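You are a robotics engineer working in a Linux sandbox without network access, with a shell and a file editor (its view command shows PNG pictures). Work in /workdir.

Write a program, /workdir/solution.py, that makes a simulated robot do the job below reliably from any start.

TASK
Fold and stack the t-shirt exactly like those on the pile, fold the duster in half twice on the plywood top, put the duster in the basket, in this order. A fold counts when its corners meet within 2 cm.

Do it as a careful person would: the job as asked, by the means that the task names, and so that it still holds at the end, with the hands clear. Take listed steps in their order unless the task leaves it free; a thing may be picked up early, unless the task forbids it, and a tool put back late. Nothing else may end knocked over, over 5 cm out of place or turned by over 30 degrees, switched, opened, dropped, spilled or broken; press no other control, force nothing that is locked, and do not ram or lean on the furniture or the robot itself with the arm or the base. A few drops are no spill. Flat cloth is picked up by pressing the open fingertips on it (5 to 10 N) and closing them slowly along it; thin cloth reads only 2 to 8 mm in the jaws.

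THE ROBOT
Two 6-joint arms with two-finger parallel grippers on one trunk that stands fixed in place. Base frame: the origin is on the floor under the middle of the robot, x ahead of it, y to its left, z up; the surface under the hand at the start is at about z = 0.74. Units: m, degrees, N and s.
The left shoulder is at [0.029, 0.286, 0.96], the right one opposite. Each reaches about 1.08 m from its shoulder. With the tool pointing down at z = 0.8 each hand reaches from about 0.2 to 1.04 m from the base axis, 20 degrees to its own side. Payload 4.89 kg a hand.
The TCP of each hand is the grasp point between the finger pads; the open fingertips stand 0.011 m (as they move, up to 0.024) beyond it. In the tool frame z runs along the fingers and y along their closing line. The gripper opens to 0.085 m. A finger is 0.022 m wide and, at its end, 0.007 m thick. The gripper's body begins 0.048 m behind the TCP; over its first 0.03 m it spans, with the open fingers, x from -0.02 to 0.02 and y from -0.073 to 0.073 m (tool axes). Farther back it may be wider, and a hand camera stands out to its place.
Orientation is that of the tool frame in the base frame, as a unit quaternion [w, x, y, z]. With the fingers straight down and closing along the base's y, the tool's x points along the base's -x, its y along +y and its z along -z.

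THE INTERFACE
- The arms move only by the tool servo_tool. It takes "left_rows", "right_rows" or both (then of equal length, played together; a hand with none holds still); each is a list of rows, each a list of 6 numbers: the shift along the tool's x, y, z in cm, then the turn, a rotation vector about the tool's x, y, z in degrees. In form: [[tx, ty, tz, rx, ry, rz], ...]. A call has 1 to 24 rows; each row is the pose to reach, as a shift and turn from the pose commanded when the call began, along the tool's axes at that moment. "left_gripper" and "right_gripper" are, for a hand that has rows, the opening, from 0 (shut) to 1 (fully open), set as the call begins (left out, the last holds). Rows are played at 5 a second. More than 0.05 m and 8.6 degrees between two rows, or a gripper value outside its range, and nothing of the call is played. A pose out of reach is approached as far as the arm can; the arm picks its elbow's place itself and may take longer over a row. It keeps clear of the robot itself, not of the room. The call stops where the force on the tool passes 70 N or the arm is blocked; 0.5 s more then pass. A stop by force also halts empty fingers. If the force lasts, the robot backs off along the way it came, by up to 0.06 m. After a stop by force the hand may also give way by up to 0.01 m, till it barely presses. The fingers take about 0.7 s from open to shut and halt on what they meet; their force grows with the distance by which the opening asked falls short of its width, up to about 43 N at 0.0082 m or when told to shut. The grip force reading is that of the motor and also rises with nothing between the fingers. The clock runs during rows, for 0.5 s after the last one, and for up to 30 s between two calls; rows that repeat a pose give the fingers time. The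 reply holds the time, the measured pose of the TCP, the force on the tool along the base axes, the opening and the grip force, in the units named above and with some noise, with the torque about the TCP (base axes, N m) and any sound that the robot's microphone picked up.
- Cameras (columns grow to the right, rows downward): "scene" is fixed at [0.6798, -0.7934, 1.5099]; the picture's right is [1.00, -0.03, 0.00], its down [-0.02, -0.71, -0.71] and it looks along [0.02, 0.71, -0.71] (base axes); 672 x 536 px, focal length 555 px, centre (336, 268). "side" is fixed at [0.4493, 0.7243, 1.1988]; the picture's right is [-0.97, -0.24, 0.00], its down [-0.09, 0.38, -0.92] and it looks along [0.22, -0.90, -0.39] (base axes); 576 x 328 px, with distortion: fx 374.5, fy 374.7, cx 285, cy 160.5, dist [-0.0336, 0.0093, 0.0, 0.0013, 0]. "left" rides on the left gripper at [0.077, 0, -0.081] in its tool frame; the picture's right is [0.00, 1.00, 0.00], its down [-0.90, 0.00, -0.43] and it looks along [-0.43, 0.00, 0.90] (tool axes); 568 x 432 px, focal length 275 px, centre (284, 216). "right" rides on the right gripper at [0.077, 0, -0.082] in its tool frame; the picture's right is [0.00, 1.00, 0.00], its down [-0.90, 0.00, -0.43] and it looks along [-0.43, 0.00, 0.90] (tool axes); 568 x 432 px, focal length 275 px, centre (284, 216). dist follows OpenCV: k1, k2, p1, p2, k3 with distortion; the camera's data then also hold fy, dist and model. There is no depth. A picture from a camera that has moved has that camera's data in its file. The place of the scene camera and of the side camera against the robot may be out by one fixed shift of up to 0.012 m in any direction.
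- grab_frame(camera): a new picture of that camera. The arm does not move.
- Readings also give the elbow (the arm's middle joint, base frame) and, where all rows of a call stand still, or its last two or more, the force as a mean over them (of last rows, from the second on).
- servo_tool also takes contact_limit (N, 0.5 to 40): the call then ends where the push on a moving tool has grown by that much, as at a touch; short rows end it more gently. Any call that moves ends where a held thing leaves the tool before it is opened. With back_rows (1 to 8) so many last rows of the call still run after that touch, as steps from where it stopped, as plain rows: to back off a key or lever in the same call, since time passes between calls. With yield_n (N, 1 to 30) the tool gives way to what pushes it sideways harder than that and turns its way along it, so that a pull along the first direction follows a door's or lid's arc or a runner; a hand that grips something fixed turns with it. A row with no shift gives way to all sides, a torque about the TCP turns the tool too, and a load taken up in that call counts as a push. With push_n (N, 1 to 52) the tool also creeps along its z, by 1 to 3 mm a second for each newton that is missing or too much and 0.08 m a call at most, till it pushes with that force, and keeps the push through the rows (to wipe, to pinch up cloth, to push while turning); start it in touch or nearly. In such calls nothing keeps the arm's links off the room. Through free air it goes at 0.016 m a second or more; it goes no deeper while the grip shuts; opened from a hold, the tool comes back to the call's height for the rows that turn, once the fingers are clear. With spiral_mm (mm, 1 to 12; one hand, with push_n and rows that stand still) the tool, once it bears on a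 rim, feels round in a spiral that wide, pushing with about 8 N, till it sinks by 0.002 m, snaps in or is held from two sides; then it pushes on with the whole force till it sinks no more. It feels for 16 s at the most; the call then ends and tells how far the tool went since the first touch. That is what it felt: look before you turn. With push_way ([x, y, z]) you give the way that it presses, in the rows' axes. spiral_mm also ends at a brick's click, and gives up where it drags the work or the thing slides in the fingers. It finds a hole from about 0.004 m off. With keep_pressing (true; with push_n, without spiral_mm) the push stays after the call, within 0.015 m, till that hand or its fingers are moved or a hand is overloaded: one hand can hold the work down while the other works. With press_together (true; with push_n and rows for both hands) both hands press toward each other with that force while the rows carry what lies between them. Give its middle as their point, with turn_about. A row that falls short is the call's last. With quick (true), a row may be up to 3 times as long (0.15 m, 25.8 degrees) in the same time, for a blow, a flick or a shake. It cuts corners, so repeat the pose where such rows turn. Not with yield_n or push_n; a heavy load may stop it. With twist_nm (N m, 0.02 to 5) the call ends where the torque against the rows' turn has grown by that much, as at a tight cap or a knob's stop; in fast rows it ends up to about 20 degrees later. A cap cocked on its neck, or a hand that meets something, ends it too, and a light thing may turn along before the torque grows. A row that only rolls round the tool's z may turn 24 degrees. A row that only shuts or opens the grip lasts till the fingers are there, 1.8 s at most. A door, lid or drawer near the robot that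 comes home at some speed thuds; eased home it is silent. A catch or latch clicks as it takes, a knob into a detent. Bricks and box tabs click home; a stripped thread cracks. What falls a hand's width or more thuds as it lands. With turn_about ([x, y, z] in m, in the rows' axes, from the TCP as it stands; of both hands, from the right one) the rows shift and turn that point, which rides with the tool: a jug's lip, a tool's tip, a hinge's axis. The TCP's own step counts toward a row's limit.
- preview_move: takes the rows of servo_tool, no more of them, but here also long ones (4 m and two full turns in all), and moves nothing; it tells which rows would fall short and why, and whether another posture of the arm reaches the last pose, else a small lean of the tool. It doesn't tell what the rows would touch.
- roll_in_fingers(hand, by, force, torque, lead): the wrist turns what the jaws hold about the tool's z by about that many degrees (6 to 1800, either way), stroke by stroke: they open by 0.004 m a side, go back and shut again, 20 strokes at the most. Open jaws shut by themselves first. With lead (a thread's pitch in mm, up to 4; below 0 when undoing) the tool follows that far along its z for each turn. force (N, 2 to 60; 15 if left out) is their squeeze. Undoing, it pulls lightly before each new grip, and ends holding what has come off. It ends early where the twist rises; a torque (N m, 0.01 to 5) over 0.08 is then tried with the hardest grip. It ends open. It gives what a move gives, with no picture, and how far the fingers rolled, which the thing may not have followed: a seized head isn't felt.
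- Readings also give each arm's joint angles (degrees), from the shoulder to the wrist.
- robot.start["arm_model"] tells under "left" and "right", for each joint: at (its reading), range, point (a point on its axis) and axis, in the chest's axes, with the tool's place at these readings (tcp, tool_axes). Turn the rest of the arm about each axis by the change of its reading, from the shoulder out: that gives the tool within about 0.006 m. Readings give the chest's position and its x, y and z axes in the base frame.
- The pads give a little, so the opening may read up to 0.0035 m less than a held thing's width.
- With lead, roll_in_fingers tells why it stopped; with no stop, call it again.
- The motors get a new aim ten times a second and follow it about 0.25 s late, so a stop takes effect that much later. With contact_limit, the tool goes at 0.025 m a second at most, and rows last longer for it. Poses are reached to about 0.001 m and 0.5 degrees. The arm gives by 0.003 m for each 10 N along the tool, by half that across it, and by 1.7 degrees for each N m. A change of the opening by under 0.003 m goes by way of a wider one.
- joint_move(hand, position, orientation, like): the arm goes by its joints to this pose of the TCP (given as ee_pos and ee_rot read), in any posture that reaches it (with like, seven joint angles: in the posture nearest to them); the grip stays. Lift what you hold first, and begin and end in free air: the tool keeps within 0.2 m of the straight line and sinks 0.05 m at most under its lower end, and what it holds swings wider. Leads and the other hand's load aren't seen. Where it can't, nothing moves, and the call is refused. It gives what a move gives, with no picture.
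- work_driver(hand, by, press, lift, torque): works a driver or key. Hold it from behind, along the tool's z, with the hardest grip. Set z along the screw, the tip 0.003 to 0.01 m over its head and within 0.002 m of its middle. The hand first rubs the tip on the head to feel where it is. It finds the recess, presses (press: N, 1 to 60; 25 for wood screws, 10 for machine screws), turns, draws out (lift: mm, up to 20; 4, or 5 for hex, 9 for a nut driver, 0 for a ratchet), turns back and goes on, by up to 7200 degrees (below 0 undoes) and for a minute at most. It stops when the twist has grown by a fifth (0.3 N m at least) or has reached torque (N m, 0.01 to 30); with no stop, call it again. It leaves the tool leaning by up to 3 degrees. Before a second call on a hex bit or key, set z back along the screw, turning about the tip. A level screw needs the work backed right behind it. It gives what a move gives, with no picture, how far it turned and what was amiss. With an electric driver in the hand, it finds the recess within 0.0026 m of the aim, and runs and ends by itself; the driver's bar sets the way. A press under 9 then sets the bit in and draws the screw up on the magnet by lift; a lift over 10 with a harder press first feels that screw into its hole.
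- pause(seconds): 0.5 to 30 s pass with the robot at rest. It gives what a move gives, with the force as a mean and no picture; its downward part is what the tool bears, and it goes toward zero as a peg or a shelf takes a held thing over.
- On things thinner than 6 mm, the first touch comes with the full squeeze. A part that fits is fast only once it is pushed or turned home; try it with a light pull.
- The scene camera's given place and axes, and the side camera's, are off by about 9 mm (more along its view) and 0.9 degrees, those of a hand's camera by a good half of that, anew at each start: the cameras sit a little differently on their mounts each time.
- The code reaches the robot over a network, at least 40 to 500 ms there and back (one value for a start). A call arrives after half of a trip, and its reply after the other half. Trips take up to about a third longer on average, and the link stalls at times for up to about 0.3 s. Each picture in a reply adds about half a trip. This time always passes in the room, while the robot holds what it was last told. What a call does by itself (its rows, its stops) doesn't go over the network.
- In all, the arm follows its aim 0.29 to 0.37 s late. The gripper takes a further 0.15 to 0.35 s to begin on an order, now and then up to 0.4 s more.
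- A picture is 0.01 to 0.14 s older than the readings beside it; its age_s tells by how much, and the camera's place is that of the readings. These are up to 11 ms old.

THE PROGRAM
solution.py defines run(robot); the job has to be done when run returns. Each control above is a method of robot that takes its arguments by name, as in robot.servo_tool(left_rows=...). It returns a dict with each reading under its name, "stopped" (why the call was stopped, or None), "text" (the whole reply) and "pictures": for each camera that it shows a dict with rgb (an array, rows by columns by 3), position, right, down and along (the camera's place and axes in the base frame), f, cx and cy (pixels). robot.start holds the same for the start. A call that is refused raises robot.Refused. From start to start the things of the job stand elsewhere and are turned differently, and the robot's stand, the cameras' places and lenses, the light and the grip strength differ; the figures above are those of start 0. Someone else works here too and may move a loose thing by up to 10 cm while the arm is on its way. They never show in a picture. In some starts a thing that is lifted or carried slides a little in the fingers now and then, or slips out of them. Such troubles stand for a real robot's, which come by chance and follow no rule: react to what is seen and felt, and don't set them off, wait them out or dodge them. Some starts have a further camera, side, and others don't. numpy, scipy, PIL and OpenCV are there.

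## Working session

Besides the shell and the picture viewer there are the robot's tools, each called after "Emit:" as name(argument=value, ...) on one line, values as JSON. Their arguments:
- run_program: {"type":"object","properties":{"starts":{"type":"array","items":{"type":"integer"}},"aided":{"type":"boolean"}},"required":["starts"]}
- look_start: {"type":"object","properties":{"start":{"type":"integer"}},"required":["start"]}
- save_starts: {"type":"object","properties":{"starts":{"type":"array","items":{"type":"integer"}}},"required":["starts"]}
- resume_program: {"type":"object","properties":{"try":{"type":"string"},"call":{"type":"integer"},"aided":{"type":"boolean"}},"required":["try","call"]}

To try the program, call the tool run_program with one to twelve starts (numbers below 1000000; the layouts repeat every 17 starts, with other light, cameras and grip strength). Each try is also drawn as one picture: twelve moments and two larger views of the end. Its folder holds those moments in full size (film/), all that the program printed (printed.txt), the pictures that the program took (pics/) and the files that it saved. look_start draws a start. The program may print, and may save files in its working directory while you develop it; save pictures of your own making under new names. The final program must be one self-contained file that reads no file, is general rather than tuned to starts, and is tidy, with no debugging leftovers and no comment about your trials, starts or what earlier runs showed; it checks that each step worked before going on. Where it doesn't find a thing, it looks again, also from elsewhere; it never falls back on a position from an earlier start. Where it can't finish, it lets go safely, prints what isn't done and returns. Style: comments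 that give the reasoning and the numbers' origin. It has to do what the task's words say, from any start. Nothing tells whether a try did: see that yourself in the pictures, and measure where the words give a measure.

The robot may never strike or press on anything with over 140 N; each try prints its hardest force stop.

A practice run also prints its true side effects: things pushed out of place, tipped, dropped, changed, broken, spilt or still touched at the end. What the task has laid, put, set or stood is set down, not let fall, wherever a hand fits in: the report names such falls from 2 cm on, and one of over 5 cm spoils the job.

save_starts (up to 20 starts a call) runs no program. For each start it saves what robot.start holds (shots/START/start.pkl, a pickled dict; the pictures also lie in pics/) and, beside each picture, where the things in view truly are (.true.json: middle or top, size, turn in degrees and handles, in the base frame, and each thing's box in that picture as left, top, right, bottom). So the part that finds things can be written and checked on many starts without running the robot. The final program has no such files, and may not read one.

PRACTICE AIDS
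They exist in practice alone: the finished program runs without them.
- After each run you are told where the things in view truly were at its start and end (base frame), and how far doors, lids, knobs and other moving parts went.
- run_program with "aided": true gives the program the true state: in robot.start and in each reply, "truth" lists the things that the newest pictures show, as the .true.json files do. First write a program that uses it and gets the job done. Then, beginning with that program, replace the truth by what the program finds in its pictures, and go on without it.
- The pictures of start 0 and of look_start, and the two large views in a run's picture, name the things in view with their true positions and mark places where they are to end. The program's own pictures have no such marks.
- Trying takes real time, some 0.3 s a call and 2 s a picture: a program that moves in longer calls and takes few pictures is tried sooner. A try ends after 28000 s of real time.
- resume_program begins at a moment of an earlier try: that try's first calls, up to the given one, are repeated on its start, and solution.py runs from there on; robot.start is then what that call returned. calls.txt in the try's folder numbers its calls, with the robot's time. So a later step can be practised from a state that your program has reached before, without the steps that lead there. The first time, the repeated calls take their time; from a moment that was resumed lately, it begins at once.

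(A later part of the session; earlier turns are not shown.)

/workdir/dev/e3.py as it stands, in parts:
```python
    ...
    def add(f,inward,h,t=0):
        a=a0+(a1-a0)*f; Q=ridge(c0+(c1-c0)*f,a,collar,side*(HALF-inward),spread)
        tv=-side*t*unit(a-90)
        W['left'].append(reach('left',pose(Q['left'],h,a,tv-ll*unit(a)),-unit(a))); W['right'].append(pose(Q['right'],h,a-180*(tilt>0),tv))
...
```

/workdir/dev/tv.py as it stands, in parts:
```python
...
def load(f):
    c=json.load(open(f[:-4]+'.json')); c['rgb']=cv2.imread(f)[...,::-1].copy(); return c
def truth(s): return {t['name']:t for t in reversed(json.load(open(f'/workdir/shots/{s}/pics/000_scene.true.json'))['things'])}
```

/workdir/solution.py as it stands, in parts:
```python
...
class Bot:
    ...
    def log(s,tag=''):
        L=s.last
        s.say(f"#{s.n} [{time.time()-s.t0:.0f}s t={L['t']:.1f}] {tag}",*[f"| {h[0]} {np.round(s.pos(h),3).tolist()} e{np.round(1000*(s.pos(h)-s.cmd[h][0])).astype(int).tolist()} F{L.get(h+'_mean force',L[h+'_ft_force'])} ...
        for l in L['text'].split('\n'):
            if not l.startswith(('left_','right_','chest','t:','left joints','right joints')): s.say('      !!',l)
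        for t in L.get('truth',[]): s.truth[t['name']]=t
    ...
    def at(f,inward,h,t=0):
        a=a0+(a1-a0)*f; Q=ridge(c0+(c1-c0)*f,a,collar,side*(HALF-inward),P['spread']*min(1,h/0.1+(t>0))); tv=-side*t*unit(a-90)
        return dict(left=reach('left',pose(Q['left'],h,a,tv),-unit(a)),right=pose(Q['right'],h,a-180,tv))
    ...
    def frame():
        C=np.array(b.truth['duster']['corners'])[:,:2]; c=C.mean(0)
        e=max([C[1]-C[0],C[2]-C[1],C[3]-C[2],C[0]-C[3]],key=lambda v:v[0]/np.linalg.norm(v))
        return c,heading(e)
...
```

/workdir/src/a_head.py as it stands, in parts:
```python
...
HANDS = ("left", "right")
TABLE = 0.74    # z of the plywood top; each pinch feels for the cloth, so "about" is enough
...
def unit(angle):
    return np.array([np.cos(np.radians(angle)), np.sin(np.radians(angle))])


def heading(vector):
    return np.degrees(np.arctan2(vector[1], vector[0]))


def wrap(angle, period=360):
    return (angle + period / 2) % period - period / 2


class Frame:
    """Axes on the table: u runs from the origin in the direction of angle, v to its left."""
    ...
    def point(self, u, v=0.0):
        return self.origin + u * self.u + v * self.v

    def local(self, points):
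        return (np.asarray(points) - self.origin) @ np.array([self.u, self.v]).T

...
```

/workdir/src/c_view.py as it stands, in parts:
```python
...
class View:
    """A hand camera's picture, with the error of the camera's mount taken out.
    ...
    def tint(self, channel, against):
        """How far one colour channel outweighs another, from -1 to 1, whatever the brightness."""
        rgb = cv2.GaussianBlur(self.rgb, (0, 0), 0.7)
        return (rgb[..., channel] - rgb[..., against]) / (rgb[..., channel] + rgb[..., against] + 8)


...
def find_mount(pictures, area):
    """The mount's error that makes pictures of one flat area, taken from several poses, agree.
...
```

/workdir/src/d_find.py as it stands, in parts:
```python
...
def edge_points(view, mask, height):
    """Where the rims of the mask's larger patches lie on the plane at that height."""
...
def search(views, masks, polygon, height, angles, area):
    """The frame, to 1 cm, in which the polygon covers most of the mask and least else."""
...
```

```bash
cd /workdir && grep -h -B3 -A3 "left the tool" runs/011_start*/log.txt runs/009_start*/log.txt | cut -c1-230 | head -90; grep -h '!!' runs/01*/log.txt | sed -E 's/[-0-9.]+/N/g' | sort | uniq -c | sort -rn | head -20
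```

```text
#57 [2091s t=150.0] lift | l [0.725, 0.205, 1.081] e[5, -4, -3] F[-0.1, -11.5, 0.0] o0.0031 | r [0.714, 0.002, 1.081] e[3, 1, -3] F[-0.8, 10.9, 0.3] o0.0074
#60 [2109s t=154.7] carry | l [0.656, -0.149, 0.989] e[6, -3, 0] F[0.7, -11.4, 0.1] o0.0031 | r [0.657, -0.353, 0.988] e[7, 1, -1] F[-0.4, 11.7, 0.4] o0.0074
#61 [2115s t=156.8] lay | l [0.581, -0.144, 0.917] e[181, 2, 145] F[0.5, 0.0, -1.4] o0.0015 | r [0.582, -0.359, 0.919] e[182, -5, 147] F[0.2, 0.0, 0.6] o0.0
      !! stopped in row 7 (right hand): the held thing left the tool; the commanded pose is now the measured one
      !! off left [37.2, 41.7, 0.0, 65.9, 107.5, 89.9, 37.1]
      !! off right [-8.2, 11.1, 0.0, 112.3, 123.1, 89.8, -8.1]
#62 [2119s t=158.4] press | l [0.581, -0.144, 0.914] e[0, 0, -3] F[0.23, -0.32, -0.19] o0.0015 | r [0.582, -0.359, 0.916] e[1, 0, -3] F[-0.01, -0.03, 0.01] o0.0
--
#68 [2139s t=172.3] over | l [0.606, -0.121, 0.775] e[2, -2, -1] F[0.3, 0.5, -0.4] o0.0452 | r [0.523, -0.345, 0.775] e[0, -1, -1] F[-0.2, 0.7, -0.7] o0.0452
#69 [2147s t=175.2] press | l [0.606, -0.122, 0.763] e[3, -3, -6] F[-0.06, 3.28, 6.84] o0.046 | r [0.524, -0.343, 0.763] e[1, 0, -5] F[-0.91, -0.17, 7.28] o0.0461
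#70 [2155s t=178.2] close | l [0.605, -0.122, 0.765] e[2, -2, -3] F[-3.84, 0.94, 7.37] o0.0225 | r [0.524, -0.343, 0.765] e[1, 0, -3] F[-0.53, 0.43, 8.23] o0.0223
      !! stopped in row 2 (right hand): the held thing left the tool; the commanded pose is now the measured one
#71 [2165s t=180.6] close | l [0.606, -0.122, 0.766] e[2, -3, -3] F[-2.05, 2.55, 7.47] o0.0015 | r [0.524, -0.343, 0.765] e[1, 0, -3] F[-1.31, 0.25, 7.29] o0.0001
      !! again ['right']
#72 [2174s t=182.1] off | l [0.606, -0.122, 0.765] e[2, -2, 2] F[-1.6, 0.9, 6.9] o0.0015 | r [0.525, -0.344, 0.788] e[2, -1, -1] F[0.0, 0.2, -0.5] o0.0456
--
#76 [2215s t=190.2] close | l [0.606, -0.122, 0.766] e[2, -2, 2] F[-1.46, 0.73, 6.36] o0.0015 | r [0.525, -0.343, 0.765] e[1, 0, -3] F[-1.24, 0.09, 9.74] o0.0202
#77 [2225s t=192.2] close | l [0.606, -0.122, 0.766] e[2, -2, 2] F[-1.48, 0.53, 6.01] o0.0015 | r [0.524, -0.343, 0.765] e[0, 0, -3] F[-3.16, -0.04, 8.63] o0.0
#78 [2235s t=193.6] lift | l [0.611, -0.122, 0.776] e[-107, 34, -106] F[0.2, -0.5, 0.2] o0.0015 | r [0.528, -0.346, 0.776] e[-107, 41, -106] F[0.4, 0.2, 0.0] o0.0
      !! stopped in row 3 (right hand): the held thing left the tool; the commanded pose is now the measured one
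      !! off left [31.4, 49.5, 0.0, 75.7, 127.5, 80.2, 101.9]
      !! off right [-12.5, 20.7, 0.0, 131.0, 152.9, 80.5, 97.3]
#79 [2262s t=196.2] lay | l [0.589, -0.11, 0.774] e[-1, 1, 1] F[0.4, 0.0, 1.6] o0.0015 | r [0.509, -0.341, 0.773] e[1, 0, 0] F[-0.7, 0.2, 0.8] o0.0
--
#62 [1525s t=144.9] close | l [0.502, -0.124, 0.767] e[2, 12, -1] F[0.07, 0.71, 8.18] o0.0028 | r [0.479, -0.383, 0.766] e[3, -10, -3] F[-2.01, 0.17, 10.7] o0.0165
#63 [1564s t=150.9] close | l [0.502, -0.124, 0.767] e[2, 12, -1] F[0.26, 0.6, 8.15] o0.0028 | r [0.479, -0.383, 0.765] e[3, -11, -3] F[-3.25, 0.18, 9.08] o0.0
#64 [1571s t=152.0] lift | l [0.508, -0.124, 0.778] e[-111, 21, -103] F[0.6, -0.9, -0.2] o0.0025 | r [0.486, -0.385, 0.779] e[-109, 2, -103] F[0.0, -0.9, -0.4] o0.0
      !! stopped in row 3 (right hand): the held thing left the tool; the commanded pose is now the measured one
      !! off left [36.5, 41.1, 0.0, 92.8, 139.1, 81.5, 121.0]
      !! off right [-19.4, 16.0, 0.0, 136.1, 149.7, 80.3, 76.2]
#65 [1586s t=154.4] lay | l [0.484, -0.13, 0.774] e[-1, 1, 0] F[0.0, 1.1, -0.1] o0.0025 | r [0.461, -0.372, 0.774] e[0, 2, 1] F[-0.3, -0.5, 0.2] o0.0
--
#41 [1505s t=120.6] close | l [0.735, 0.188, 0.771] e[0, -1, -4] F[-0.44, 0.6, 2.65] o0.0251 | r [0.774, -0.051, 0.77] e[0, 1, -4] F[0.07, -0.92, 4.27] o0.0254
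#42 [1514s t=122.9] close | l [0.736, 0.187, 0.771] e[1, -2, -4] F[0.34, 0.09, 7.13] o0.0 | r [0.775, -0.05, 0.771] e[0, 2, -4] F[-0.04, 0.05, 7.17] o0.0001
#43 [1518s t=124.4] lift | l [0.737, 0.19, 0.794] e[0, -3, -290] F[2.1, 0.2, -2.0] o0.0 | r [0.778, -0.054, 0.793] e[0, 2, -291] F[1.3, -1.4, -3.6] o0.0001
      !! stopped in row 3 (right hand): the held thing left the tool; the commanded pose is now the measured one
      !! off left [4.8, 41.2, 0.0, 88.4, 132.2, 80.7, 104.4]
      !! off right [14.6, 52.8, 0.0, 65.3, 118.4, 80.4, 95.3]
#46 [1527s t=129.7] carry | l [0.648, -0.126, 0.989] e[-2, -2, 1] F[0.5, -0.4, 0.3] o0.0 | r [0.648, -0.375, 0.988] e[-2, 1, -1] F[-0.6, 0.1, -0.3] o0.0001
--
#54 [1732s t=132.8] close | l [0.709, 0.209, 0.769] e[0, 1, -4] F[-0.53, 0.0, 3.67] o0.0254 | r [0.69, 0.01, 0.77] e[1, 0, -4] F[0.06, 0.8, 3.06] o0.0256
#55 [1762s t=138.8] close | l [0.71, 0.209, 0.769] e[0, 0, -4] F[-0.32, 0.22, 6.4] o0.0002 | r [0.69, 0.01, 0.77] e[1, 0, -3] F[-0.44, 0.33, 6.99] o0.0
#56 [1768s t=140.0] lift | l [0.709, 0.21, 0.786] e[-28, 0, -298] F[-0.2, -0.4, -0.2] o0.0002 | r [0.689, 0.007, 0.786] e[-26, 4, -298] F[0.1, -0.4, -0.7] o0.0
      !! stopped in row 3 (left hand): the held thing left the tool; the commanded pose is now the measured one
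      !! off left [6.6, 40.0, 0.0, 91.1, 131.2, 90.0, 1.0]
      !! off right [24.0, 48.8, 0.0, 73.9, 122.5, 90.2, 30.1]
#59 [1774s t=144.2] carry | l [0.652, -0.145, 0.989] e[2, 1, 0] F[0.1, -0.5, -0.3] o0.0002 | r [0.652, -0.355, 0.988] e[2, -1, -1] F[0.2, 0.4, -0.3] o0.0
--
#13 [416s t=33.9] close | l [0.681, -0.186, 0.766] e[0, -1, -3] F[0.16, 0.24, 6.79] o0.0194 | r [0.54, -0.797, 0.767] e[0, 0, -2] F[-0.56, 0.45, 7.57] o0.0177
#14 [614s t=39.9] close | l [0.681, -0.186, 0.766] e[0, -1, -3] F[-1.24, 0.74, 6.87] o0.0042 | r [0.54, -0.798, 0.767] e[1, 0, -2] F[-0.99, 0.87, 6.59] o0.0072
#15 [676s t=41.4] lift | l [0.661, -0.172, 0.822] e[217, -52, -185] F[0.7, 0.6, -1.2] o0.0042 | r [0.516, -0.802, 0.824] e[217, -50, -183] F[-0.7, -0.2, -0.7] o0.0
      !! stopped in row 5 (right hand): the held thing left the tool; the commanded pose is now the measured one
      !! off left [35.4, 58.1, 0.0, 49.8, 107.6, 90.1, 112.4]
      !! off right [-53.0, 27.3, 0.0, 106.5, 134.0, 89.9, 50.0]
#16 [768s t=44.2] lay | l [0.688, -0.164, 0.775] e[0, 1, 3] F[-0.6, -0.5, 0.4] o0.0035 | r [0.541, -0.806, 0.778] e[2, 1, 2] F[-1.1, 0.2, -0.2] o0.0
--
#41 [1285s t=94.4] close | l [0.72, 0.173, 0.769] e[0, 0, -4] F[-0.77, 0.31, 7.04] o0.0249 | r [0.708, -0.026, 0.769] e[0, 0, -4] F[0.46, 0.39, 7.12] o0.0249
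#42 [1303s t=100.4] close | l [0.721, 0.173, 0.769] e[1, -1, -4] F[0.21, 0.08, 7.14] o0.0 | r [0.708, -0.026, 0.77] e[1, 0, -4] F[-0.19, -0.3, 6.57] o0.0
#43 [1307s t=101.6] lift | l [0.722, 0.175, 0.785] e[-26, 0, -299] F[0.3, 0.5, -1.8] o0.0 | r [0.709, -0.03, 0.786] e[-25, 2, -298] F[0.7, -0.1, -0.8] o0.0
      !! stopped in row 3 (right hand): the held thing left the tool; the commanded pose is now the measured one
      !! off left [9.5, 42.5, 0.0, 86.1, 128.2, 90.5, 6.3]
      !! off right [20.8, 48.1, 0.0, 75.2, 123.4, 90.0, 24.4]
#46 [1313s t=105.9] carry | l [0.648, -0.147, 0.988] e[-2, -1, -1] F[0.5, 0.7, -0.7] o0.0 | r [0.648, -0.354, 0.988] e[-2, 1, -1] F[-0.1, -0.1, -0.3] o0.0
--
#24 [1004s t=71.8] close | l [0.43, -0.434, 0.768] e[2, 0, -3] F[-1.19, 0.16, 6.28] o0.0013 | r [0.53, -0.456, 0.768] e[-3, 2, -4] F[-1.26, -0.18, 7.64] o0.0013
#25 [1073s t=74.8] lift | l [0.439, -0.368, 1.161] e[0, 2, -1] F[0.2, -1.5, -0.5] o0.0 | r [0.548, -0.399, 1.164] e[-2, 0, 1] F[0.2, -0.3, -1.1] o0.0013
#28 [1151s t=79.1] carry | l [0.611, 0.087, 1.167] e[-19, -63, 5] F[-1.8, -2.2, 0.6] o0.0 | r [0.63, -0.021, 1.172] e[0, -56, 9] F[-0.3, -1.7, 1.6] o0.0
      !! stopped in row 18 (right hand): the held thing left the tool; the commanded pose is now the measured one
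      !! off left [12.2, 11.7, 0.0, 77.5, 97.1, 72.4, 24.2]
      !! off right [16.7, 22.7, 0.0, 61.2, 85.9, 69.1, 5.8]
#31 [1173s t=84.2] lay | l [0.265, 0.146, 0.824] e[-1, -4, -1] F[0.3, -0.7, 0.7] o0.0 | r [0.266, 0.03, 0.824] e[0, -5, 0] F[0.7, -0.1, -0.7] o0.0
      4       !! stopped in row N (right hand): the held thing left the tool; the commanded pose is now the measured one
      4       !! again ['right']
      3       !! off right [N, N, N, N, N, N, N]
      3       !! off left [N, N, N, N, N, N, N]
      2       !! again ['left']
```

```bash
cd /workdir && sed -n 1,75p runs/011_start6/log.txt | cut -c1-210; python3 - <<'E'
import pickle
s=pickle.load(open('/workdir/shots/0/start.pkl','rb'))
print({k:(v if k not in('pictures','text','truth') else '...') for k,v in s.items()})
print({k:v for k,v in s['pictures']['right'].items() if k!='rgb'})
E
```

```text
#1 [5s t=4.7] over | l [0.484, -0.154, 0.774] e[0, -1, 0] F[-0.3, 0.0, -0.4] o0.0401 | r [0.43, -0.774, 0.774] e[-1, 0, 0] F[-0.4, -0.6, -0.7] o0.0397
#2 [23s t=6.2] press | l [0.485, -0.154, 0.764] e[1, -1, -3] F[-1.27, 1.28, 7.08] o0.0407 | r [0.43, -0.774, 0.764] e[0, 0, -3] F[-0.18, 1.13, 6.11] o0.0401
#3 [68s t=8.6] close | l [0.484, -0.154, 0.766] e[0, -1, -1] F[0.31, -1.71, 7.17] o0.0197 | r [0.43, -0.774, 0.766] e[0, 0, -1] F[0.49, -0.5, 7.22] o0.0195
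#4 [131s t=10.8] close | l [0.485, -0.154, 0.766] e[1, -1, -1] F[-0.48, -0.43, 7.39] o0.0034 | r [0.431, -0.774, 0.766] e[1, 0, -1] F[-0.17, -0.33, 6.68] o0.0045
#5 [262s t=14.2] lift | l [0.679, -0.153, 1.024] e[0, 1, 0] F[-0.4, -2.4, -1.0] o0.0034 | r [0.567, -0.785, 1.022] e[-1, 2, -2] F[0.5, 2.9, 0.2] o0.0038
#6 [373s t=17.8] lay | l [0.398, -0.104, 0.774] e[-1, 0, 0] F[-0.3, -2.3, 0.0] o0.0034 | r [0.286, -0.736, 0.773] e[0, 0, -1] F[1.9, 2.5, 0.0] o0.0038
#7 [407s t=19.7] open | l [0.398, -0.104, 0.774] e[-1, 0, 0] F[-0.04, -0.66, 0.2] o0.0303 | r [0.286, -0.737, 0.773] e[-1, 0, -1] F[0.17, 0.72, 0.06] o0.03
#8 [418s t=21.5] up | l [0.398, -0.103, 0.894] e[-1, 1, 0] F[0.5, -0.4, -0.8] o0.0303 | r [0.286, -0.737, 0.892] e[0, 0, -2] F[0.3, 0.3, -0.1] o0.03
#9 [422s t=25.5] look | l [0.507, 0.098, 1.212] e[2, -2, -1] F[-0.6, -1.2, 0.7] o0.085 | r [0.586, -0.449, 1.242] e[-1, 1, -1] F[-0.4, -0.4, -0.1] o0.0851
   truth orange t-shirt [0.52, -0.426, 0.744] [[0.283, -0.755, 0.746], [0.658, -0.818, 0.742], [0.87, -0.308, 0.742], [0.393, -0.107, 0.76]] 0.764
#11 [433s t=30.3] over | l [0.661, -0.161, 0.773] e[0, 0, -1] F[-0.2, -0.6, 0.8] o0.0401 | r [0.554, -0.774, 0.774] e[0, 0, 0] F[0.5, 0.1, 0.7] o0.0406
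#12 [464s t=32.6] press | l [0.662, -0.162, 0.764] e[1, -1, -3] F[-0.57, 0.83, 6.85] o0.0392 | r [0.554, -0.773, 0.764] e[0, 1, -3] F[-0.6, 1.27, 6.51] o0.0406
#13 [501s t=35.0] close | l [0.662, -0.162, 0.766] e[0, -1, -1] F[-1.29, -0.73, 7.19] o0.0193 | r [0.554, -0.774, 0.766] e[0, 0, -1] F[0.42, -0.23, 7.96] o0.018
#14 [556s t=38.4] close | l [0.662, -0.162, 0.766] e[0, -1, -1] F[-1.54, -0.61, 6.79] o0.0037 | r [0.554, -0.774, 0.766] e[1, 0, -1] F[0.53, 0.2, 7.26] o0.0042
#15 [628s t=41.5] lift | l [0.421, -0.108, 1.004] e[-1, 0, -3] F[-0.9, -2.0, 0.2] o0.0037 | r [0.31, -0.741, 1.006] e[0, 0, -1] F[0.5, 1.8, 0.4] o0.0042
#16 [728s t=44.9] lay | l [0.662, -0.147, 0.772] e[-1, -1, -3] F[-1.0, -1.7, -0.3] o0.0037 | r [0.55, -0.782, 0.775] e[0, 1, 0] F[-0.5, 1.8, 0.2] o0.0037
#17 [774s t=46.9] open | l [0.662, -0.147, 0.772] e[-1, -1, -3] F[-0.11, -0.3, 0.04] o0.0296 | r [0.55, -0.782, 0.775] e[0, 1, 0] F[0.19, 0.39, -0.07] o0.0298
#18 [793s t=48.6] up | l [0.661, -0.147, 0.893] e[-1, -2, -3] F[0.3, -0.8, 0.7] o0.0296 | r [0.551, -0.782, 0.895] e[1, 1, -1] F[0.5, 0.6, -0.8] o0.0298
#19 [797s t=52.4] look | l [0.505, 0.1, 1.211] e[0, 0, -2] F[-0.1, -0.6, 0.4] o0.0853 | r [0.587, -0.449, 1.242] e[0, 1, -1] F[0.3, -0.2, -0.1] o0.0855
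   truth orange t-shirt [0.483, -0.415, 0.746] [[0.294, -0.754, 0.753], [0.55, -0.792, 0.76], [0.661, -0.14, 0.758], [0.389, -0.109, 0.744]] 0.764
#21 [813s t=57.6] over | l [0.39, -0.415, 0.77] e[-1, 0, -4] F[0.5, 0.4, -0.1] o0.0452 | r [0.566, -0.444, 0.775] e[1, 2, -1] F[0.3, -1.0, 0.2] o0.0453
#22 [851s t=59.8] press | l [0.39, -0.416, 0.766] e[-1, -1, -1] F[-0.77, 1.29, 8.8] o0.0446 | r [0.566, -0.444, 0.767] e[1, 2, -2] F[-0.31, 0.42, 7.9] o0.0453
#23 [912s t=62.4] close | l [0.391, -0.416, 0.768] e[0, -1, 1] F[-0.03, 0.05, 7.17] o0.0209 | r [0.567, -0.444, 0.769] e[2, 2, 0] F[-0.21, 0.89, 7.96] o0.0212
#24 [962s t=64.3] close | l [0.391, -0.416, 0.768] e[-1, -1, 1] F[-0.75, 1.79, 7.11] o0.0081 | r [0.567, -0.444, 0.77] e[1, 2, 1] F[0.15, -0.28, 7.35] o0.0081
#25 [1028s t=67.5] lift | l [0.394, -0.351, 1.16] e[-1, -1, -3] F[0.0, 0.1, -1.3] o0.0073 | r [0.582, -0.386, 1.162] e[2, 1, -1] F[-0.4, 0.0, -0.9] o0.0071
#28 [1119s t=72.4] carry | l [0.631, 0.183, 1.173] e[1, -1, -1] F[0.4, -0.4, -0.9] o0.0072 | r [0.63, -0.0, 1.171] e[0, 2, -2] F[0.2, 0.5, -0.1] o0.0069
#31 [1252s t=77.2] lay | l [0.27, 0.184, 0.822] e[0, 0, -3] F[1.0, -0.6, 1.1] o0.0072 | r [0.271, -0.001, 0.824] e[1, 1, -1] F[1.1, 0.3, 0.1] o0.0069
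#32 [1288s t=79.2] open | l [0.27, 0.184, 0.822] e[0, 0, -3] F[0.11, -0.04, 0.3] o0.0353 | r [0.271, -0.001, 0.824] e[1, 1, -1] F[0.03, 0.25, 0.0] o0.0346
#33 [1312s t=81.0] up | l [0.269, 0.182, 0.943] e[-1, -1, -3] F[-0.1, 0.6, 0.3] o0.0353 | r [0.27, -0.002, 0.945] e[0, 0, 0] F[0.0, -0.3, -0.5] o0.0346
#34 [1315s t=84.8] look | l [0.504, 0.1, 1.212] e[-1, 0, -1] F[0.3, 0.7, -0.5] o0.0852 | r [0.587, -0.448, 1.242] e[1, 2, -1] F[0.3, 0.6, 0.9] o0.0852
   truth orange t-shirt [0.414, 0.085, 0.79] [[0.258, 0.216, 0.804], [0.26, -0.046, 0.791], [0.582, -0.063, 0.78], [0.585, 0.24, 0.786]] 0.82
#38 [1323s t=89.2] to | l [0.727, 0.171, 1.012] e[0, -2, -2] F[0.0, -0.1, -1.0] o0.0852 | r [0.716, -0.026, 1.014] e[2, 1, 0] F[-0.2, 1.6, -0.7] o0.0852
#39 [1326s t=91.6] over | l [0.728, 0.172, 0.776] e[1, -1, -3] F[-0.4, 0.1, -0.6] o0.0503 | r [0.715, -0.025, 0.777] e[0, 1, -1] F[0.7, -0.1, -0.1] o0.0498
#40 [1331s t=93.2] press | l [0.728, 0.172, 0.766] e[1, -1, -5] F[-0.51, 0.33, 7.07] o0.0511 | r [0.715, -0.026, 0.766] e[1, 1, -5] F[-0.82, -0.38, 6.31] o0.0507
#41 [1339s t=95.3] close | l [0.728, 0.171, 0.769] e[0, -2, -2] F[0.45, -0.83, 7.28] o0.0248 | r [0.716, -0.024, 0.769] e[1, 2, -2] F[0.96, 1.02, 8.46] o0.0255
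#42 [1349s t=98.3] close | l [0.727, 0.166, 0.77] e[0, -6, -1] F[-0.66, -13.97, 7.22] o0.0024 | r [0.715, -0.02, 0.77] e[0, 7, -1] F[0.46, 13.95, 6.82] o0.0026
#43 [1360s t=101.2] lift | l [0.746, 0.166, 1.083] e[-1, -10, -1] F[-1.0, -21.6, -0.2] o0.0024 | r [0.732, -0.022, 1.083] e[-2, 10, -1] F[1.1, 20.8, -1.1] o0.0026
#46 [1375s t=104.8] carry | l [0.648, -0.155, 0.988] e[-2, -9, -1] F[1.0, -26.0, -0.8] o0.0024 | r [0.65, -0.345, 0.986] e[0, 9, -3] F[-1.8, 25.0, 0.4] o0.0026
#47 [1389s t=108.6] lay | l [0.4, -0.154, 0.772] e[0, -8, 0] F[-0.3, -26.5, -0.5] o0.0024 | r [0.399, -0.345, 0.77] e[-1, 9, -2] F[-0.6, 27.7, 1.1] o0.0032
#48 [1395s t=110.0] press | l [0.4, -0.154, 0.769] e[0, -8, -3] F[0.4, -26.8, -0.42] o0.0024 | r [0.399, -0.345, 0.768] e[-1, 9, -4] F[-0.75, 26.39, 0.11] o0.0032
#49 [1406s t=113.3] spread | l [0.4, -0.158, 0.769] e[0, -12, -3] F[-0.1, -0.3, -0.04] o0.0557 | r [0.398, -0.341, 0.768] e[-2, 13, -4] F[0.0, 0.21, -0.03] o0.0557
#50 [1409s t=115.0] up | l [0.4, -0.134, 0.892] e[-1, 12, 0] F[-0.8, 0.0, 0.0] o0.0557 | r [0.402, -0.366, 0.892] e[2, -12, 0] F[0.6, -0.5, 0.7] o0.0557
#51 [1413s t=117.8] look | l [0.554, 0.161, 1.061] e[-1, 11, -3] F[-0.1, -0.1, 0.1] o0.0855 | r [0.538, -0.262, 0.984] e[2, -12, 1] F[0.6, 0.1, -0.7] o0.085
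   truth duster [0.487, -0.252, 0.742] [[0.367, -0.12, 0.741], [0.367, -0.378, 0.741], [0.614, -0.403, 0.741], [0.604, -0.115, 0.742]] 0.754
#53 [1417s t=121.8] to | l [0.5, -0.123, 0.96] e[0, 12, -3] F[0.6, 0.6, 1.0] o0.0855 | r [0.477, -0.382, 0.965] e[1, -10, 1] F[-0.1, -0.3, 0.1] o0.085
#54 [1420s t=124.0] over | l [0.501, -0.123, 0.772] e[1, 12, -3] F[0.1, 1.3, -0.4] o0.0453 | r [0.479, -0.384, 0.775] e[3, -11, 0] F[-0.6, 0.0, 0.2] o0.0452
#55 [1428s t=126.7] press | l [0.501, -0.124, 0.765] e[1, 12, -4] F[-0.51, 0.82, 7.05] o0.0445 | r [0.48, -0.383, 0.765] e[4, -10, -4] F[-0.67, -0.09, 8.38] o0.0443
#56 [1447s t=132.7] close | l [0.501, -0.124, 0.767] e[1, 12, -2] F[0.24, -1.59, 7.75] o0.0204 | r [0.479, -0.383, 0.766] e[3, -11, -3] F[-0.35, 0.9, 7.67] o0.0229
#57 [1468s t=135.7] close | l [0.502, -0.123, 0.767] e[2, 12, -1] F[0.52, -0.03, 7.6] o0.0028 | r [0.48, -0.384, 0.767] e[4, -11, -2] F[-1.68, 0.65, 8.96] o0.0001
      !! again ['right']
#58 [1477s t=137.1] off | l [0.502, -0.124, 0.767] e[2, 12, -1] F[-0.2, 1.8, 8.2] o0.0028 | r [0.479, -0.383, 0.784] e[3, -10, -4] F[0.3, 0.6, 0.2] o0.0452
#59 [1485s t=138.4] over | l [0.502, -0.124, 0.767] e[2, 12, -1] F[-0.8, 0.3, 8.3] o0.0028 | r [0.479, -0.383, 0.772] e[3, -10, -3] F[0.4, 0.2, -0.3] o0.0551
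#60 [1498s t=140.7] press | l [0.502, -0.124, 0.767] e[2, 12, -1] F[0.16, 0.68, 8.04] o0.0028 | r [0.48, -0.383, 0.761] e[4, -10, -7] F[-0.61, 0.09, 8.96] o0.0555
#61 [1511s t=142.7] close | l [0.502, -0.124, 0.767] e[2, 12, -1] F[-0.04, 0.21, 8.46] o0.0028 | r [0.48, -0.383, 0.764] e[4, -10, -4] F[0.06, -0.25, 9.87] o0.0394
#62 [1525s t=144.9] close | l [0.502, -0.124, 0.767] e[2, 12, -1] F[0.07, 0.71, 8.18] o0.0028 | r [0.479, -0.383, 0.766] e[3, -10, -3] F[-2.01, 0.17, 10.7] o0.0165
#63 [1564s t=150.9] close | l [0.502, -0.124, 0.767] e[2, 12, -1] F[0.26, 0.6, 8.15] o0.0028 | r [0.479, -0.383, 0.765] e[3, -11, -3] F[-3.25, 0.18, 9.08] o0.0
#64 [1571s t=152.0] lift | l [0.508, -0.124, 0.778] e[-111, 21, -103] F[0.6, -0.9, -0.2] o0.0025 | r [0.486, -0.385, 0.779] e[-109, 2, -103] F[0.0, -0.9, -0.4] o0.0
      !! stopped in row 3 (right hand): the held thing left the tool; the commanded pose is now the measured one
      !! off left [36.5, 41.1, 0.0, 92.8, 139.1, 81.5, 121.0]
      !! off right [-19.4, 16.0, 0.0, 136.1, 149.7, 80.3, 76.2]
#65 [1586s t=154.4] lay | l [0.484, -0.13, 0.774] e[-1, 1, 0] F[0.0, 1.1, -0.1] o0.0025 | r [0.461, -0.372, 0.774] e[0, 2, 1] F[-0.3, -0.5, 0.2] o0.0
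#66 [1593s t=156.2] open | l [0.484, -0.13, 0.773] e[-1, 1, 0] F[-0.02, -0.05, 0.05] o0.0249 | r [0.461, -0.372, 0.774] e[0, 2, 1] F[-0.14, -0.22, -0.14] o0.0247
#67 [1598s t=157.9] up | l [0.486, -0.129, 0.893] e[0, 2, 0] F[-0.4, 0.0, -0.4] o0.0246 | r [0.459, -0.373, 0.894] e[-1, 0, 0] F[-0.2, 0.5, -0.2] o0.0247
#68 [1601s t=161.8] look | l [0.554, 0.152, 1.064] e[0, 2, 1] F[-0.3, -0.8, -0.2] o0.0851 | r [0.572, -0.259, 0.984] e[-2, 1, 1] F[0.2, 0.5, -0.6] o0.0852
   truth duster [0.487, -0.229, 0.745] [[0.346, -0.317, 0.741], [0.581, -0.393, 0.741], [0.58, -0.128, 0.742], [0.464, -0.062, 0.741]] 0.777
#70 [1606s t=164.5] over | l [0.554, 0.151, 1.064] e[-1, 1, 1] F[0.2, 0.2, 0.3] o0.0851 | r [0.492, -0.224, 0.775] e[-1, 1, 1] F[-0.4, -0.5, -0.5] o0.0654
#71 [1614s t=166.1] press | l [0.554, 0.151, 1.064] e[-1, 1, 1] F[-0.11, 0.08, 0.13] o0.0851 | r [0.493, -0.224, 0.761] e[0, 1, -6] F[-0.15, -0.19, 1.79] o0.0656
#72 [1620s t=167.3] press more | l [0.554, 0.151, 1.064] e[-1, 1, 1] F[0.34, 0.28, 0.15] o0.0851 | r [0.493, -0.224, 0.76] e[0, 1, -7] F[0.56, -0.69, 5.0] o0.066
#73 [1627s t=168.4] press more | l [0.554, 0.151, 1.064] e[-1, 1, 1] F[0.21, 0.22, 0.2] o0.0851 | r [0.493, -0.224, 0.76] e[0, 1, -8] F[0.55, -0.8, 6.09] o0.0664
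#74 [1641s t=170.6] close | l [0.554, 0.151, 1.064] e[-1, 1, 1] F[0.19, -0.07, -0.04] o0.0851 | r [0.493, -0.224, 0.766] e[1, 1, -2] F[0.7, 1.74, 8.88] o0.0328
#75 [1685s t=176.6] close | l [0.554, 0.151, 1.064] e[-1, 1, 1] F[-0.05, 0.07, 0.01] o0.0851 | r [0.493, -0.224, 0.766] e[0, 1, -1] F[-0.05, 0.85, 6.99] o0.0045
#76 [1726s t=178.9] lift | l [0.554, 0.151, 1.064] e[-1, 1, 1] F[-0.5, 0.2, 0.6] o0.0851 | r [0.534, -0.096, 0.901] e[-1, 1, 0] F[-0.4, -0.2, -0.2] o0.0045
#80 [1787s t=182.6] lay | l [0.554, 0.151, 1.064] e[-1, 1, 1] F[-0.3, 0.4, -0.1] o0.0851 | r [0.488, -0.238, 0.778] e[0, 1, 1] F[0.5, -0.3, 0.9] o0.0045
#81 [1794s t=184.4] open | l [0.554, 0.151, 1.064] e[-1, 1, 1] F[0.13, -0.01, -0.12] o0.0851 | r [0.488, -0.238, 0.778] e[0, 1, 1] F[0.31, 0.07, 0.13] o0.0305
#82 [1800s t=186.2] up | l [0.554, 0.151, 1.064] e[-1, 1, 1] F[-0.7, -0.5, 0.5] o0.0851 | r [0.487, -0.238, 0.897] e[-1, 1, 0] F[-0.5, 0.5, 0.0] o0.0305
{'stopped': None, 'text': '...', 't': 0.0, 'left_ee_pos': [0.5335, 0.1726, 1.1093], 'left_ee_rot': [0.0, 0.0, 1.0, 0.0], 'left_ft_force': [-1.0, -0.2, 0.2], 'left_wrist_torque': [0.02, 0.0, -0.01], 'left_opening': 0.0852, 'left_grasp_force': 0.0, 'left_joint angles': [13.1, 3.6, 0.0, 91.3, 94.8, 90.0, 13.1], 'left_elbow': [0.0846, 0.4051, 1.3827], 'right_ee_pos': [0.5077, -0.2372, 1.1191], 'right_ee_rot': [0.0, 0.0, 1.0, 0.0], 'right_ft_force': [-0.3, 0.2, -0.2], 'right_wrist_torque': [0.0, 0.01, 0.03], 'right_opening': 0.0852, 'right_grasp_force': 0.1, 'right_joint angles': [6.1, -3.6, 0.0, 97.0, 93.4, 90.0, 6.1], 'right_elbow': [0.0336, -0.4201, 1.3841], 'chest position': [-0.0, -0.0001, 0.9601], 'chest axes': [[1.0, 0.0, 0.0], [0.0, 1.0, 0.0], [0.0, 0.0, 1.0]], 'pictures': '...', 'arm_model': {'left': {'at': [13.08, 3.57, 0.0, 91.25, 94.83, 90.0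, 13.08], 'range': [[-170.0, 170.0], [-95.0, 112.0], [0.0, 0.0], [2.0, 164.0], [-66.0, 273.0], [-170.0, 170.0], [-175.0, 175.0]], 'point': [[0.06, 0.42, 0.0], [0.0288, 0.2856, 0.0], [0.0288, 0.2856, 0.0], [0.0842, 0.4072, 0.4242], [0.4647, 0.3188, 0.3912], [0.436, 0.1951, 0.3912], [0.5334, 0.1725, 0.2912]], 'axis': [[0.0, 0.0, -1.0], [0.2263, 0.9741, 0.0], [0.0, 0.0, 0.0], [0.2263, 0.9741, 0.0], [-0.2263, -0.9741, 0.0], [0.9741, -0.2263, 0.0], [0.0, 0.0, 1.0]], 'slides': [False, False, False, False, False, False, False], 'tcp': [0.5334, 0.1725, 0.1491], 'tool_axes': [[-1.0, 0.0, 0.0], [0.0, 1.0, 0.0], [0.0, 0.0, -1.0]]}, 'right': {'at': [6.09, -3.6, 0.0, 96.97, 93.36, 90.0, 6.09], 'range': [[-170.0, 170.0], [-95.0, 112.0], [0.0, 0.0], [2.0, 164.0], [-66.0, 273.0], [-170.0, 170.0], [-175.0, 175.0]], 'point': [[0.06, -0.42, 0.0], [0.0454, -0.2828, 0.0], [0.0454, -0.2828, 0.0], [0.0327, -0.4159, 0.4242], [0.4218, -0.3743, 0.4011], [0.4083, -0.2481, 0.4011], [0.5078, -0.2374, 0.3011]], 'axis': [[0.0, 0.0, 1.0], [-0.1061, 0.9944, 0.0], [0.0, 0.0, 0.0], [-0.1061, 0.9944, 0.0], [0.1061, -0.9944, 0.0], [-0.9944, -0.1061, 0.0], [-0.0001, 0.0, -1.0]], 'slides': [False, False, False, False, False, False, False], 'tcp': [0.5078, -0.2374, 0.1591], 'tool_axes': [[-1.0, 0.0, 0.0001], [0.0, 1.0, 0.0], [-0.0001, 0.0, -1.0]]}}}
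{'position': array([ 0.4308, -0.2377,  1.2008]), 'right': array([ 1.2e-03,  1.0e+00, -1.0e-04]), 'down': array([ 0.9021, -0.001 ,  0.4315]), 'along': array([ 4.315e-01, -6.000e-04, -9.021e-01]), 'f': 275.0, 'cx': 284.0, 'cy': 216.0, 'age_s': 0.04}
```

```bash
cd /workdir && cat > src/b_arms.py <<'E'


# -------------------------------------------------------------------------------------------- arms
# A pose is an array of six: x, y and height of the shut fingertips, the yaw, and how far the
# fingers lean toward +x and +y. At yaw 0 the jaws close along y and the camera is on the -x side.

TIP = 0.024       # the shut fingertips stand this far beyond the TCP
WIDEST = 0.085    # the jaws' full opening
EMPTY = 0.0012    # empty jaws read up to 0.0003, one thickness of cloth 0.0015
DOWN = Rotation.from_quat([0, 1, 0, 0])


class Interrupted(Exception):
    """A move ended early: the cloth left the fingers, or an arm met something or fell short."""


def pose(point, height, yaw=0.0, lean=(0.0, 0.0)):
    return np.array([point[0], point[1], height, yaw, lean[0], lean[1]], float)


def at_height(spot, height):
    return pose(spot, height, spot[3], spot[4:])


def leaning(lean):
    return Rotation.from_rotvec([lean[1], -lean[0], 0], degrees=True)


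def tool_at(spot):
    """The TCP's position and rotation for a pose."""
    turn = leaning(spot[4:]) * Rotation.from_euler("z", spot[3], degrees=True) * DOWN
    return spot[:3] + [0, 0, TABLE] - turn.apply([0, 0, TIP]), turn


class Arms:
    """Moves the hands through poses.

    The robot counts rows from the pose last commanded, and a loaded arm stands off that pose. So
    the commanded pose is kept here, and set to the readings only when the hand rests in free air.
    """

    def __init__(self, robot):
        self.robot, self.reply = robot, robot.start
        self.bases = {hand: np.add(robot.start["chest position"],
                                   robot.start["arm_model"][hand]["point"][0]) for hand in HANDS}
        self.at = {hand: self.measured(hand, 0.0) for hand in HANDS}
        self.holding = set()

    def opening(self, hand):
        return self.reply[hand + "_opening"]

    def force(self, hand):
        return np.array(self.reply[hand + "_ft_force"])

    def measured(self, hand, near_yaw):
        turn = Rotation.from_quat(np.roll(self.reply[hand + "_ee_rot"], -1))
        fingers = turn.apply([0, 0, 1])
        lean = np.degrees(np.arccos(np.clip(-fingers[2], -1, 1))) * unit(heading(fingers))
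        yaw = heading((leaning(lean).inv() * turn * DOWN.inv()).apply([1, 0, 0]))
        tip = self.reply[hand + "_ee_pos"] + TIP * fingers
        return pose(tip, tip[2] - TABLE, near_yaw + wrap(yaw - near_yaw), lean)

    def within_reach(self, hand, spot, level=False):
        """The pose, with the fingers leaning outward as far as the arm needs to get there.

        With level, they lean only across their closing line, so that both tips touch down alike.
        The lengths are those of robot.start["arm_model"]: 0.242 from the TCP to the wrist, which is
        0.134 beside the arm's plane and 0.1 from the forearm's end. Upper arm and forearm span
        0.817 when straight; 0.795 keeps the elbow a little bent.
        """
        base, way = self.bases[hand], unit(spot[3])
        outward = unit(heading(spot[:2] - base[:2]))
        way = np.sign(way @ outward) * way if level else outward
        for extra in range(40):
            leant = spot + np.r_[np.zeros(4), extra * way]
            place, turn = tool_at(leant)
            fingers = turn.apply([0, 0, 1])
            wrist = place - 0.242 * fingers - base
            aside = np.degrees(np.arcsin(min(1, 0.134 / np.linalg.norm(wrist[:2]))))
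            plane = heading(wrist) + (aside if hand == "left" else -aside)
            link = np.cross(fingers, [*unit(plane + 90), 0])
            end = wrist - 0.1 * link / np.linalg.norm(link)
            if np.hypot(end[:2] @ unit(plane), end[2]) < 0.795:
                break
        return leant

    def call(self, paths, opening=None, **options):
        """One call of servo_tool, with a list of poses for each hand that moves."""
        for hand, path in paths.items():
            place, turn = tool_at(self.at[hand])
            options[hand + "_rows"] = [
                [*(100 * turn.inv().apply(to - place)).tolist(),
                 *(turn.inv() * to_turn).as_rotvec(degrees=True).tolist()]
                for to, to_turn in map(tool_at, path)]
            if opening is not None:
                options[hand + "_gripper"] = opening / WIDEST
        self.reply = self.robot.servo_tool(**options)
        self.at.update({hand: path[-1] for hand, path in paths.items()})

    def go(self, *stations, step=0.04, opening=None, rest=0):
        """Move through the stations, each a pose by hand; step is the way covered in one row."""
        stations = [{hand: self.within_reach(hand, spot) for hand, spot in station.items()}
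                    for station in stations]
        ways = {hand: np.array([self.at[hand]] + [station[hand] for station in stations])
                for hand in stations[0]}
        legs = np.zeros(len(stations))
        for way in ways.values():    # a row may have 0.05 m and 8.6 degrees
            shifts = np.diff([tool_at(spot)[0] for spot in way], axis=0)
            legs = np.max([legs, np.linalg.norm(shifts, axis=1) / step,
                           np.linalg.norm(np.diff(way[:, 3:], axis=0), axis=1) / 7.5], axis=0)
        marks = np.r_[0, np.cumsum(legs + 1e-6)]
        shares = np.r_[0.5, np.ones(int(marks[-1])), 0.5]    # half rows start and stop it gently
        times = np.r_[np.cumsum(shares) / shares.sum(), np.ones(rest)] * marks[-1]
        for part in np.array_split(times, -(-len(times) // 24)):
            self.call({hand: np.column_stack([np.interp(part, marks, column) for column in way.T])
                       for hand, way in ways.items()}, opening)
            self.check(ways)

    def check(self, hands):
        """Raise Interrupted unless these hands have arrived and still hold their cloth."""
        now = {hand: self.measured(hand, self.at[hand][3]) for hand in hands}
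        short = any(np.linalg.norm(now[hand][:3] - self.at[hand][:3]) > 0.015 for hand in hands)
        lost = sorted(hand for hand in self.holding if self.opening(hand) < EMPTY)
        if short or self.reply["stopped"]:
            self.at.update(now)
        if lost:
            self.holding -= set(lost)
            raise Interrupted(f"the cloth slipped out of the {' and '.join(lost)} hand")
        if short:
            raise Interrupted(self.reply["stopped"] or "an arm fell short of its aim")

    def pinch(self, spots, width, floor=0.0, force=7):
        """Press the open fingertips on the cloth and shut them along it. Gives the openings."""
        spots = {hand: self.within_reach(hand, spot, level=True) for hand, spot in spots.items()}
        # A leaning finger, 0.022 wide, touches down earlier by its corner.
        near = {hand: at_height(spot, floor + 0.01 + 0.011 * np.sin(np.radians(np.hypot(*spot[4:]))))
                for hand, spot in spots.items()}
        self.go({hand: at_height(spot, np.clip(self.at[hand][2], spot[2] + 0.02, spot[2] + 0.1))
                 for hand, spot in near.items()}, near, opening=width, rest=2)
        for hand in spots:
            if np.linalg.norm(self.force(hand)) < 2.5:
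                self.at[hand] = np.r_[self.measured(hand, 0)[:3], self.at[hand][3:]]
        touch = {hand: at_height(spot, spot[2] - 0.007) for hand, spot in near.items()}
        # The fingers take no cloth along unless they press with 5 N before they begin to shut.
        for rows in (4, 2, 2, 3):
            self.call({hand: [spot] * rows for hand, spot in touch.items()}, push_n=force)
            if all(self.force(hand)[2] > force - 2 for hand in spots):
                break
        for opening in (width / 2, 0.0):
            self.call({hand: [spot] * 2 for hand, spot in touch.items()}, opening, push_n=force)
        # The push has moved the commanded pose along the fingers; the arm gives 0.003 m per 10 N.
        for hand, spot in touch.items():
            fingers = tool_at(spot)[1].apply([0, 0, 1])
            depth = (self.measured(hand, 0)[:3] - spot[:3] - 0.0003 * self.force(hand)) @ fingers
            self.at[hand] = spot + np.r_[depth * fingers, 0, 0, 0]
        self.holding |= set(spots)
        return {hand: self.opening(hand) for hand in spots}

    def let_go(self, hands=HANDS, width=0.03, rise=0.12):
        """Open just enough to free the crease, which wider jaws would push about, and rise."""
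        self.holding -= set(hands)
        self.go({hand: self.at[hand] for hand in hands}, opening=width, rest=1)
        self.go({hand: at_height(self.at[hand], self.at[hand][2] + rise) for hand in hands},
                step=0.035)
E
cat > dev/proxy.py <<'E'


import os, time, re
class Logged:
    def __init__(s,robot):
        s.r=robot; s.start=robot.start; s.Refused=robot.Refused; s.f=open('log.txt','w'); s.t0=time.time(); s.n=0; s.truth={}
        m=re.search(r'start(\d+)',os.getcwd()); s.number=int(m.group(1)) if m else 0
    def say(s,*a): print(*a,file=s.f,flush=True)
    def __getattr__(s,name):
        def f(**k):
            import inspect
            try: L=getattr(s.r,name)(**k)
            except Exception as e: s.say('      !! refused',name,e); raise
            s.n+=1
            for t in L.get('truth',[]): s.truth[t['name']]=t
            tag='/'.join(f'{x.function}' for x in inspect.stack(0)[1:5][::-1] if x.function not in('call','run','job','<module>'))
            if name=='grab_frame': s.say(f"#{s.n} picture {k['camera']}"); return L
            if name=='preview_move': s.say(f"#{s.n} preview",L['text']); return L
            if k.get('push_n'): tag+=' shut' if k.get('left_gripper',k.get('right_gripper'))==0 else ' push'
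            s.say(f"#{s.n} [{time.time()-s.t0:.0f}s t={L['t']:.1f}] {tag}",*[f"| {h[0]} {np.round(L[h+'_ee_pos'],3).tolist()} F{L[h+'_ft_force']} o{L[h+'_opening']}" for h in HANDS if h+'_rows' in k])
            for l in L['text'].split('\n'):
                if not l.startswith(('left_','right_','chest','t:','left joints','right joints')): s.say('      !!',l,L['left_joint angles'],L['right_joint angles'])
            return L
        return f
E
cat > dev/e6.py <<'E'


def pair(frame,u,height,half,vee=0.0,tilt=0.0,right_turn=90):
    return {'left':pose(frame.point(u,half),height,frame.angle-90,tilt*frame.u-vee*frame.v),
            'right':pose(frame.point(u,-half),height,frame.angle+right_turn,tilt*frame.u+vee*frame.v)}
PARK=pose((0.42,0.33),0.33)
def eye_pose(point,height,yaw=0.0,lean=10):
    side=unit(yaw+180); s,c=np.sin(np.radians(lean)),np.cos(np.radians(lean))
    return pose(np.array(point)-(0.077*c-0.105*s)*side,height-0.105*c-0.077*s,yaw,lean*side)
def job(robot):
    A=Arms(robot); n=robot.number; say=robot.say
    def snap(*cs):
        for c in cs:
            try: p=robot.grab_frame(camera=c)['pictures'][c]
            except robot.Refused: pass
        return p
    def shot(point,height,yaw=0.0,lean=10):
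        A.go({'right':eye_pose(point,height,yaw,lean),'left':PARK},opening=WIDEST,rest=2,step=0.045); return snap('right')
    P=[shot((0.6,-0.45),0.6,0,15),shot((0.6,-0.45),0.33,-90),shot((0.6,-0.45),0.42,0),shot((0.6,-0.45),0.56,90),shot((0.6,-0.45),0.33,90)]
    mount=find_mount(P,((0.27,1.0),(-1.05,-0.14))); say('mount',np.round(1000*mount,1))
    def outline(view,height):
        E=edge_points(view,view.tint(2,0)>0.15,height); return E[(E[:,0]<1.02)&(E[:,1]<0.28)&(E[:,0]>0.3)]
    def quad(E,angle):
        box=cv2.minAreaRect(E.astype(np.float32)); a=angle+wrap(box[2]-angle,90); L=Frame((0,0),a).local(E)
        C=np.array([[E[np.argmax(su*L[:,0]+sv*L[:,1])] for sv in(-1,1)] for su in(-1,1)])
        r,l=C.mean(0); F=Frame((r+l)/2,heading(l-r)-90); L=F.local(E); v=L[np.abs(L[:,0])<0.015,1]
        say('   quad',np.round(F.origin,3),round(F.angle,1),np.round(1000*F.local(C.reshape(-1,2))).astype(int).tolist(),'v',np.round([v.min(),v.max()],3))
        return Frame(F.point(0,(v.min()+v.max())/2),F.angle),(v.max()-v.min())/2,L
    # drag the shirt away
    T={t['name']:t for t in robot.start['truth']}; T.update(robot.truth)
    c=np.array(T['orange t-shirt']['centre'][:2]); g=np.array([0.55,-0.74])
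    A.go({'right':pose(g,0.15,90)}); A.pinch({'right':pose(g,0,90)},0.04)
    A.holding=set(); A.go({'right':pose(g+[0,-0.05],0.05,90)},{'right':pose((0.5,-1.1),0.1,90)},step=0.045); A.let_go(['right'],0.05,0.2)
    V=dict(in1=0.025,in2=0.02,vee=14,tilt=25,d4='top',drag=0.19)
    V.update({0:dict(),1:dict(d4='edge'),2:dict(d4='soft',tilt=15),3:dict(d4='stay',tilt=10)}[n%4]); say(V)
    view=View(shot((0.81,0.08),0.43,160),mount); F,half,_=quad(outline(view,0.006),0); say('   truth',robot.truth['duster'])
    half-=V['in1']; k=F
    A.go(pair(F,0,0.2,half,right_turn=-90))
    say('   pinch',A.pinch(pair(F,0,0,half,right_turn=-90),0.045,0.004)); half+=0.002
    A.go(pair(F,0,0.04,half,right_turn=-90),pair(F,-0.03,0.23,half,right_turn=-90),step=0.035); snap('scene','side')
    L=Frame((0.53,-0.36),60); M=Frame((0.70,-0.14),30); d=V['drag']; t=V['tilt']
    A.go(pair(M,0,0.24,half,right_turn=-90),pair(L,d+0.02,0.16,half,right_turn=-90),step=0.035,rest=1); snap('scene','side')
    A.go(pair(L,d-0.03,0.11,half,0,t/3,-90),pair(L,0.05,0.035,half,0,t,-90),pair(L,0,0.012,half,0,t,-90),step=0.025)
    A.let_go(width=0.025)
    view=View(shot(L.point(0.06),0.30,60),mount); F,half,_=quad(outline(view,0.004),-30); say('   truth',robot.truth['duster'])
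    half-=V['in2']; vee=V['vee']
    A.go(pair(F,0,0.15,half+0.01,vee))
    say('   pinch',A.pinch(pair(F,0,0,half,vee),0.045,0.002)); half+=0.002
    A.go(pair(F,0.005,0.04,half,vee),pair(F,0.04,0.12,half,vee,t/2),pair(F,0.10,0.145,half,vee,t*0.8),step=0.03); snap('scene','side')
    A.go(pair(F,-0.04,0.04,half,vee,t),pair(F,-0.085,0.014,half,vee,t),step=0.025)
    if V['d4']=='stay':
        A.holding=set(); A.go(dict(A.at),opening=0.025,rest=3); snap('scene','side','left','right'); A.go(dict(A.at),opening=0,rest=3); A.holding=set(HANDS); G=Frame(F.point(-0.085),F.angle)
    else:
        A.let_go(width=0.03)
        view=View(shot(F.point(-0.02),0.24,60),mount); G,half,Lc=quad(outline(view,0.008),F.angle); say('   truth',robot.truth['duster'])
        shot(G.point(0.07,-0.17),0.14,60,-25); shot(G.point(0.2,-0.06),0.14,150,-25)
        u0=np.percentile(Lc[np.abs(Lc[:,1])<half-0.015,0],10); G=Frame(G.point(u0),G.angle); half=min(half-V['in2'],0.046)
        A.go(pair(G,0,0.15,half+0.01,vee))
        if V['d4']=='top': say('   pinch',A.pinch(pair(G,0.028,0,half,vee),0.04,0.008))
        if V['d4']=='edge': say('   pinch',A.pinch(pair(G,0.010,0,half,vee),0.05,0.004))
        if V['d4']=='soft':
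            A.go(pair(G,0.005,0.04,half,vee),pair(G,0.005,0.006,half,vee),opening=0.04,step=0.025,rest=1)
            A.go(dict(A.at),opening=0.02); A.go(dict(A.at),opening=0,rest=1); A.holding=set(HANDS)
        snap('scene','side','left','right')
    half+=0.002
    A.go(pair(G,0.02,0.05,half,vee),pair(G,0.09,0.15,half,vee),pair(G,0.12,0.25,half,vee),step=0.03); snap('scene','side')
    K=Frame(k.origin,k.angle)
    A.go(pair(K,0.03,0.25,half,vee,15),pair(K,0.085,0.175,half,vee,25),step=0.035,rest=1); snap('scene','side')
    A.go(pair(K,0.06,0.125,half,vee,25),pair(K,-0.035,0.04,half,vee,20),pair(K,-0.065,0.02,half,vee,15),step=0.025); snap('scene','side')
    A.let_go(width=0.03,rise=0.15)
    view=View(shot(K.point(-0.02),0.27,160),mount); quad(outline(view,0.012),0); say('   truth',robot.truth['duster'])
    snap('scene','side')
def run(robot):
    robot=Logged(robot)
    try: job(robot)
    except Exception:
        import traceback; robot.say('      !!',traceback.format_exc())
E
cat > dev/brief.sh <<'E'
#!/bin/bash
# brief.sh run : last close of each pinch, truths and warnings
for d in /workdir/runs/$1_start*; do echo "== $d"; grep -v '^#' $d/log.txt | cut -c1-${2:-220}; grep '^#.*t=' $d/log.txt | tail -1 | cut -c1-40; done
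E
cat src/a_head.py src/b_arms.py src/c_view.py src/d_find.py dev/proxy.py dev/e6.py > solution.py; python3 -c "
exec(open('solution.py').read())"
```

```text
(no output)
```

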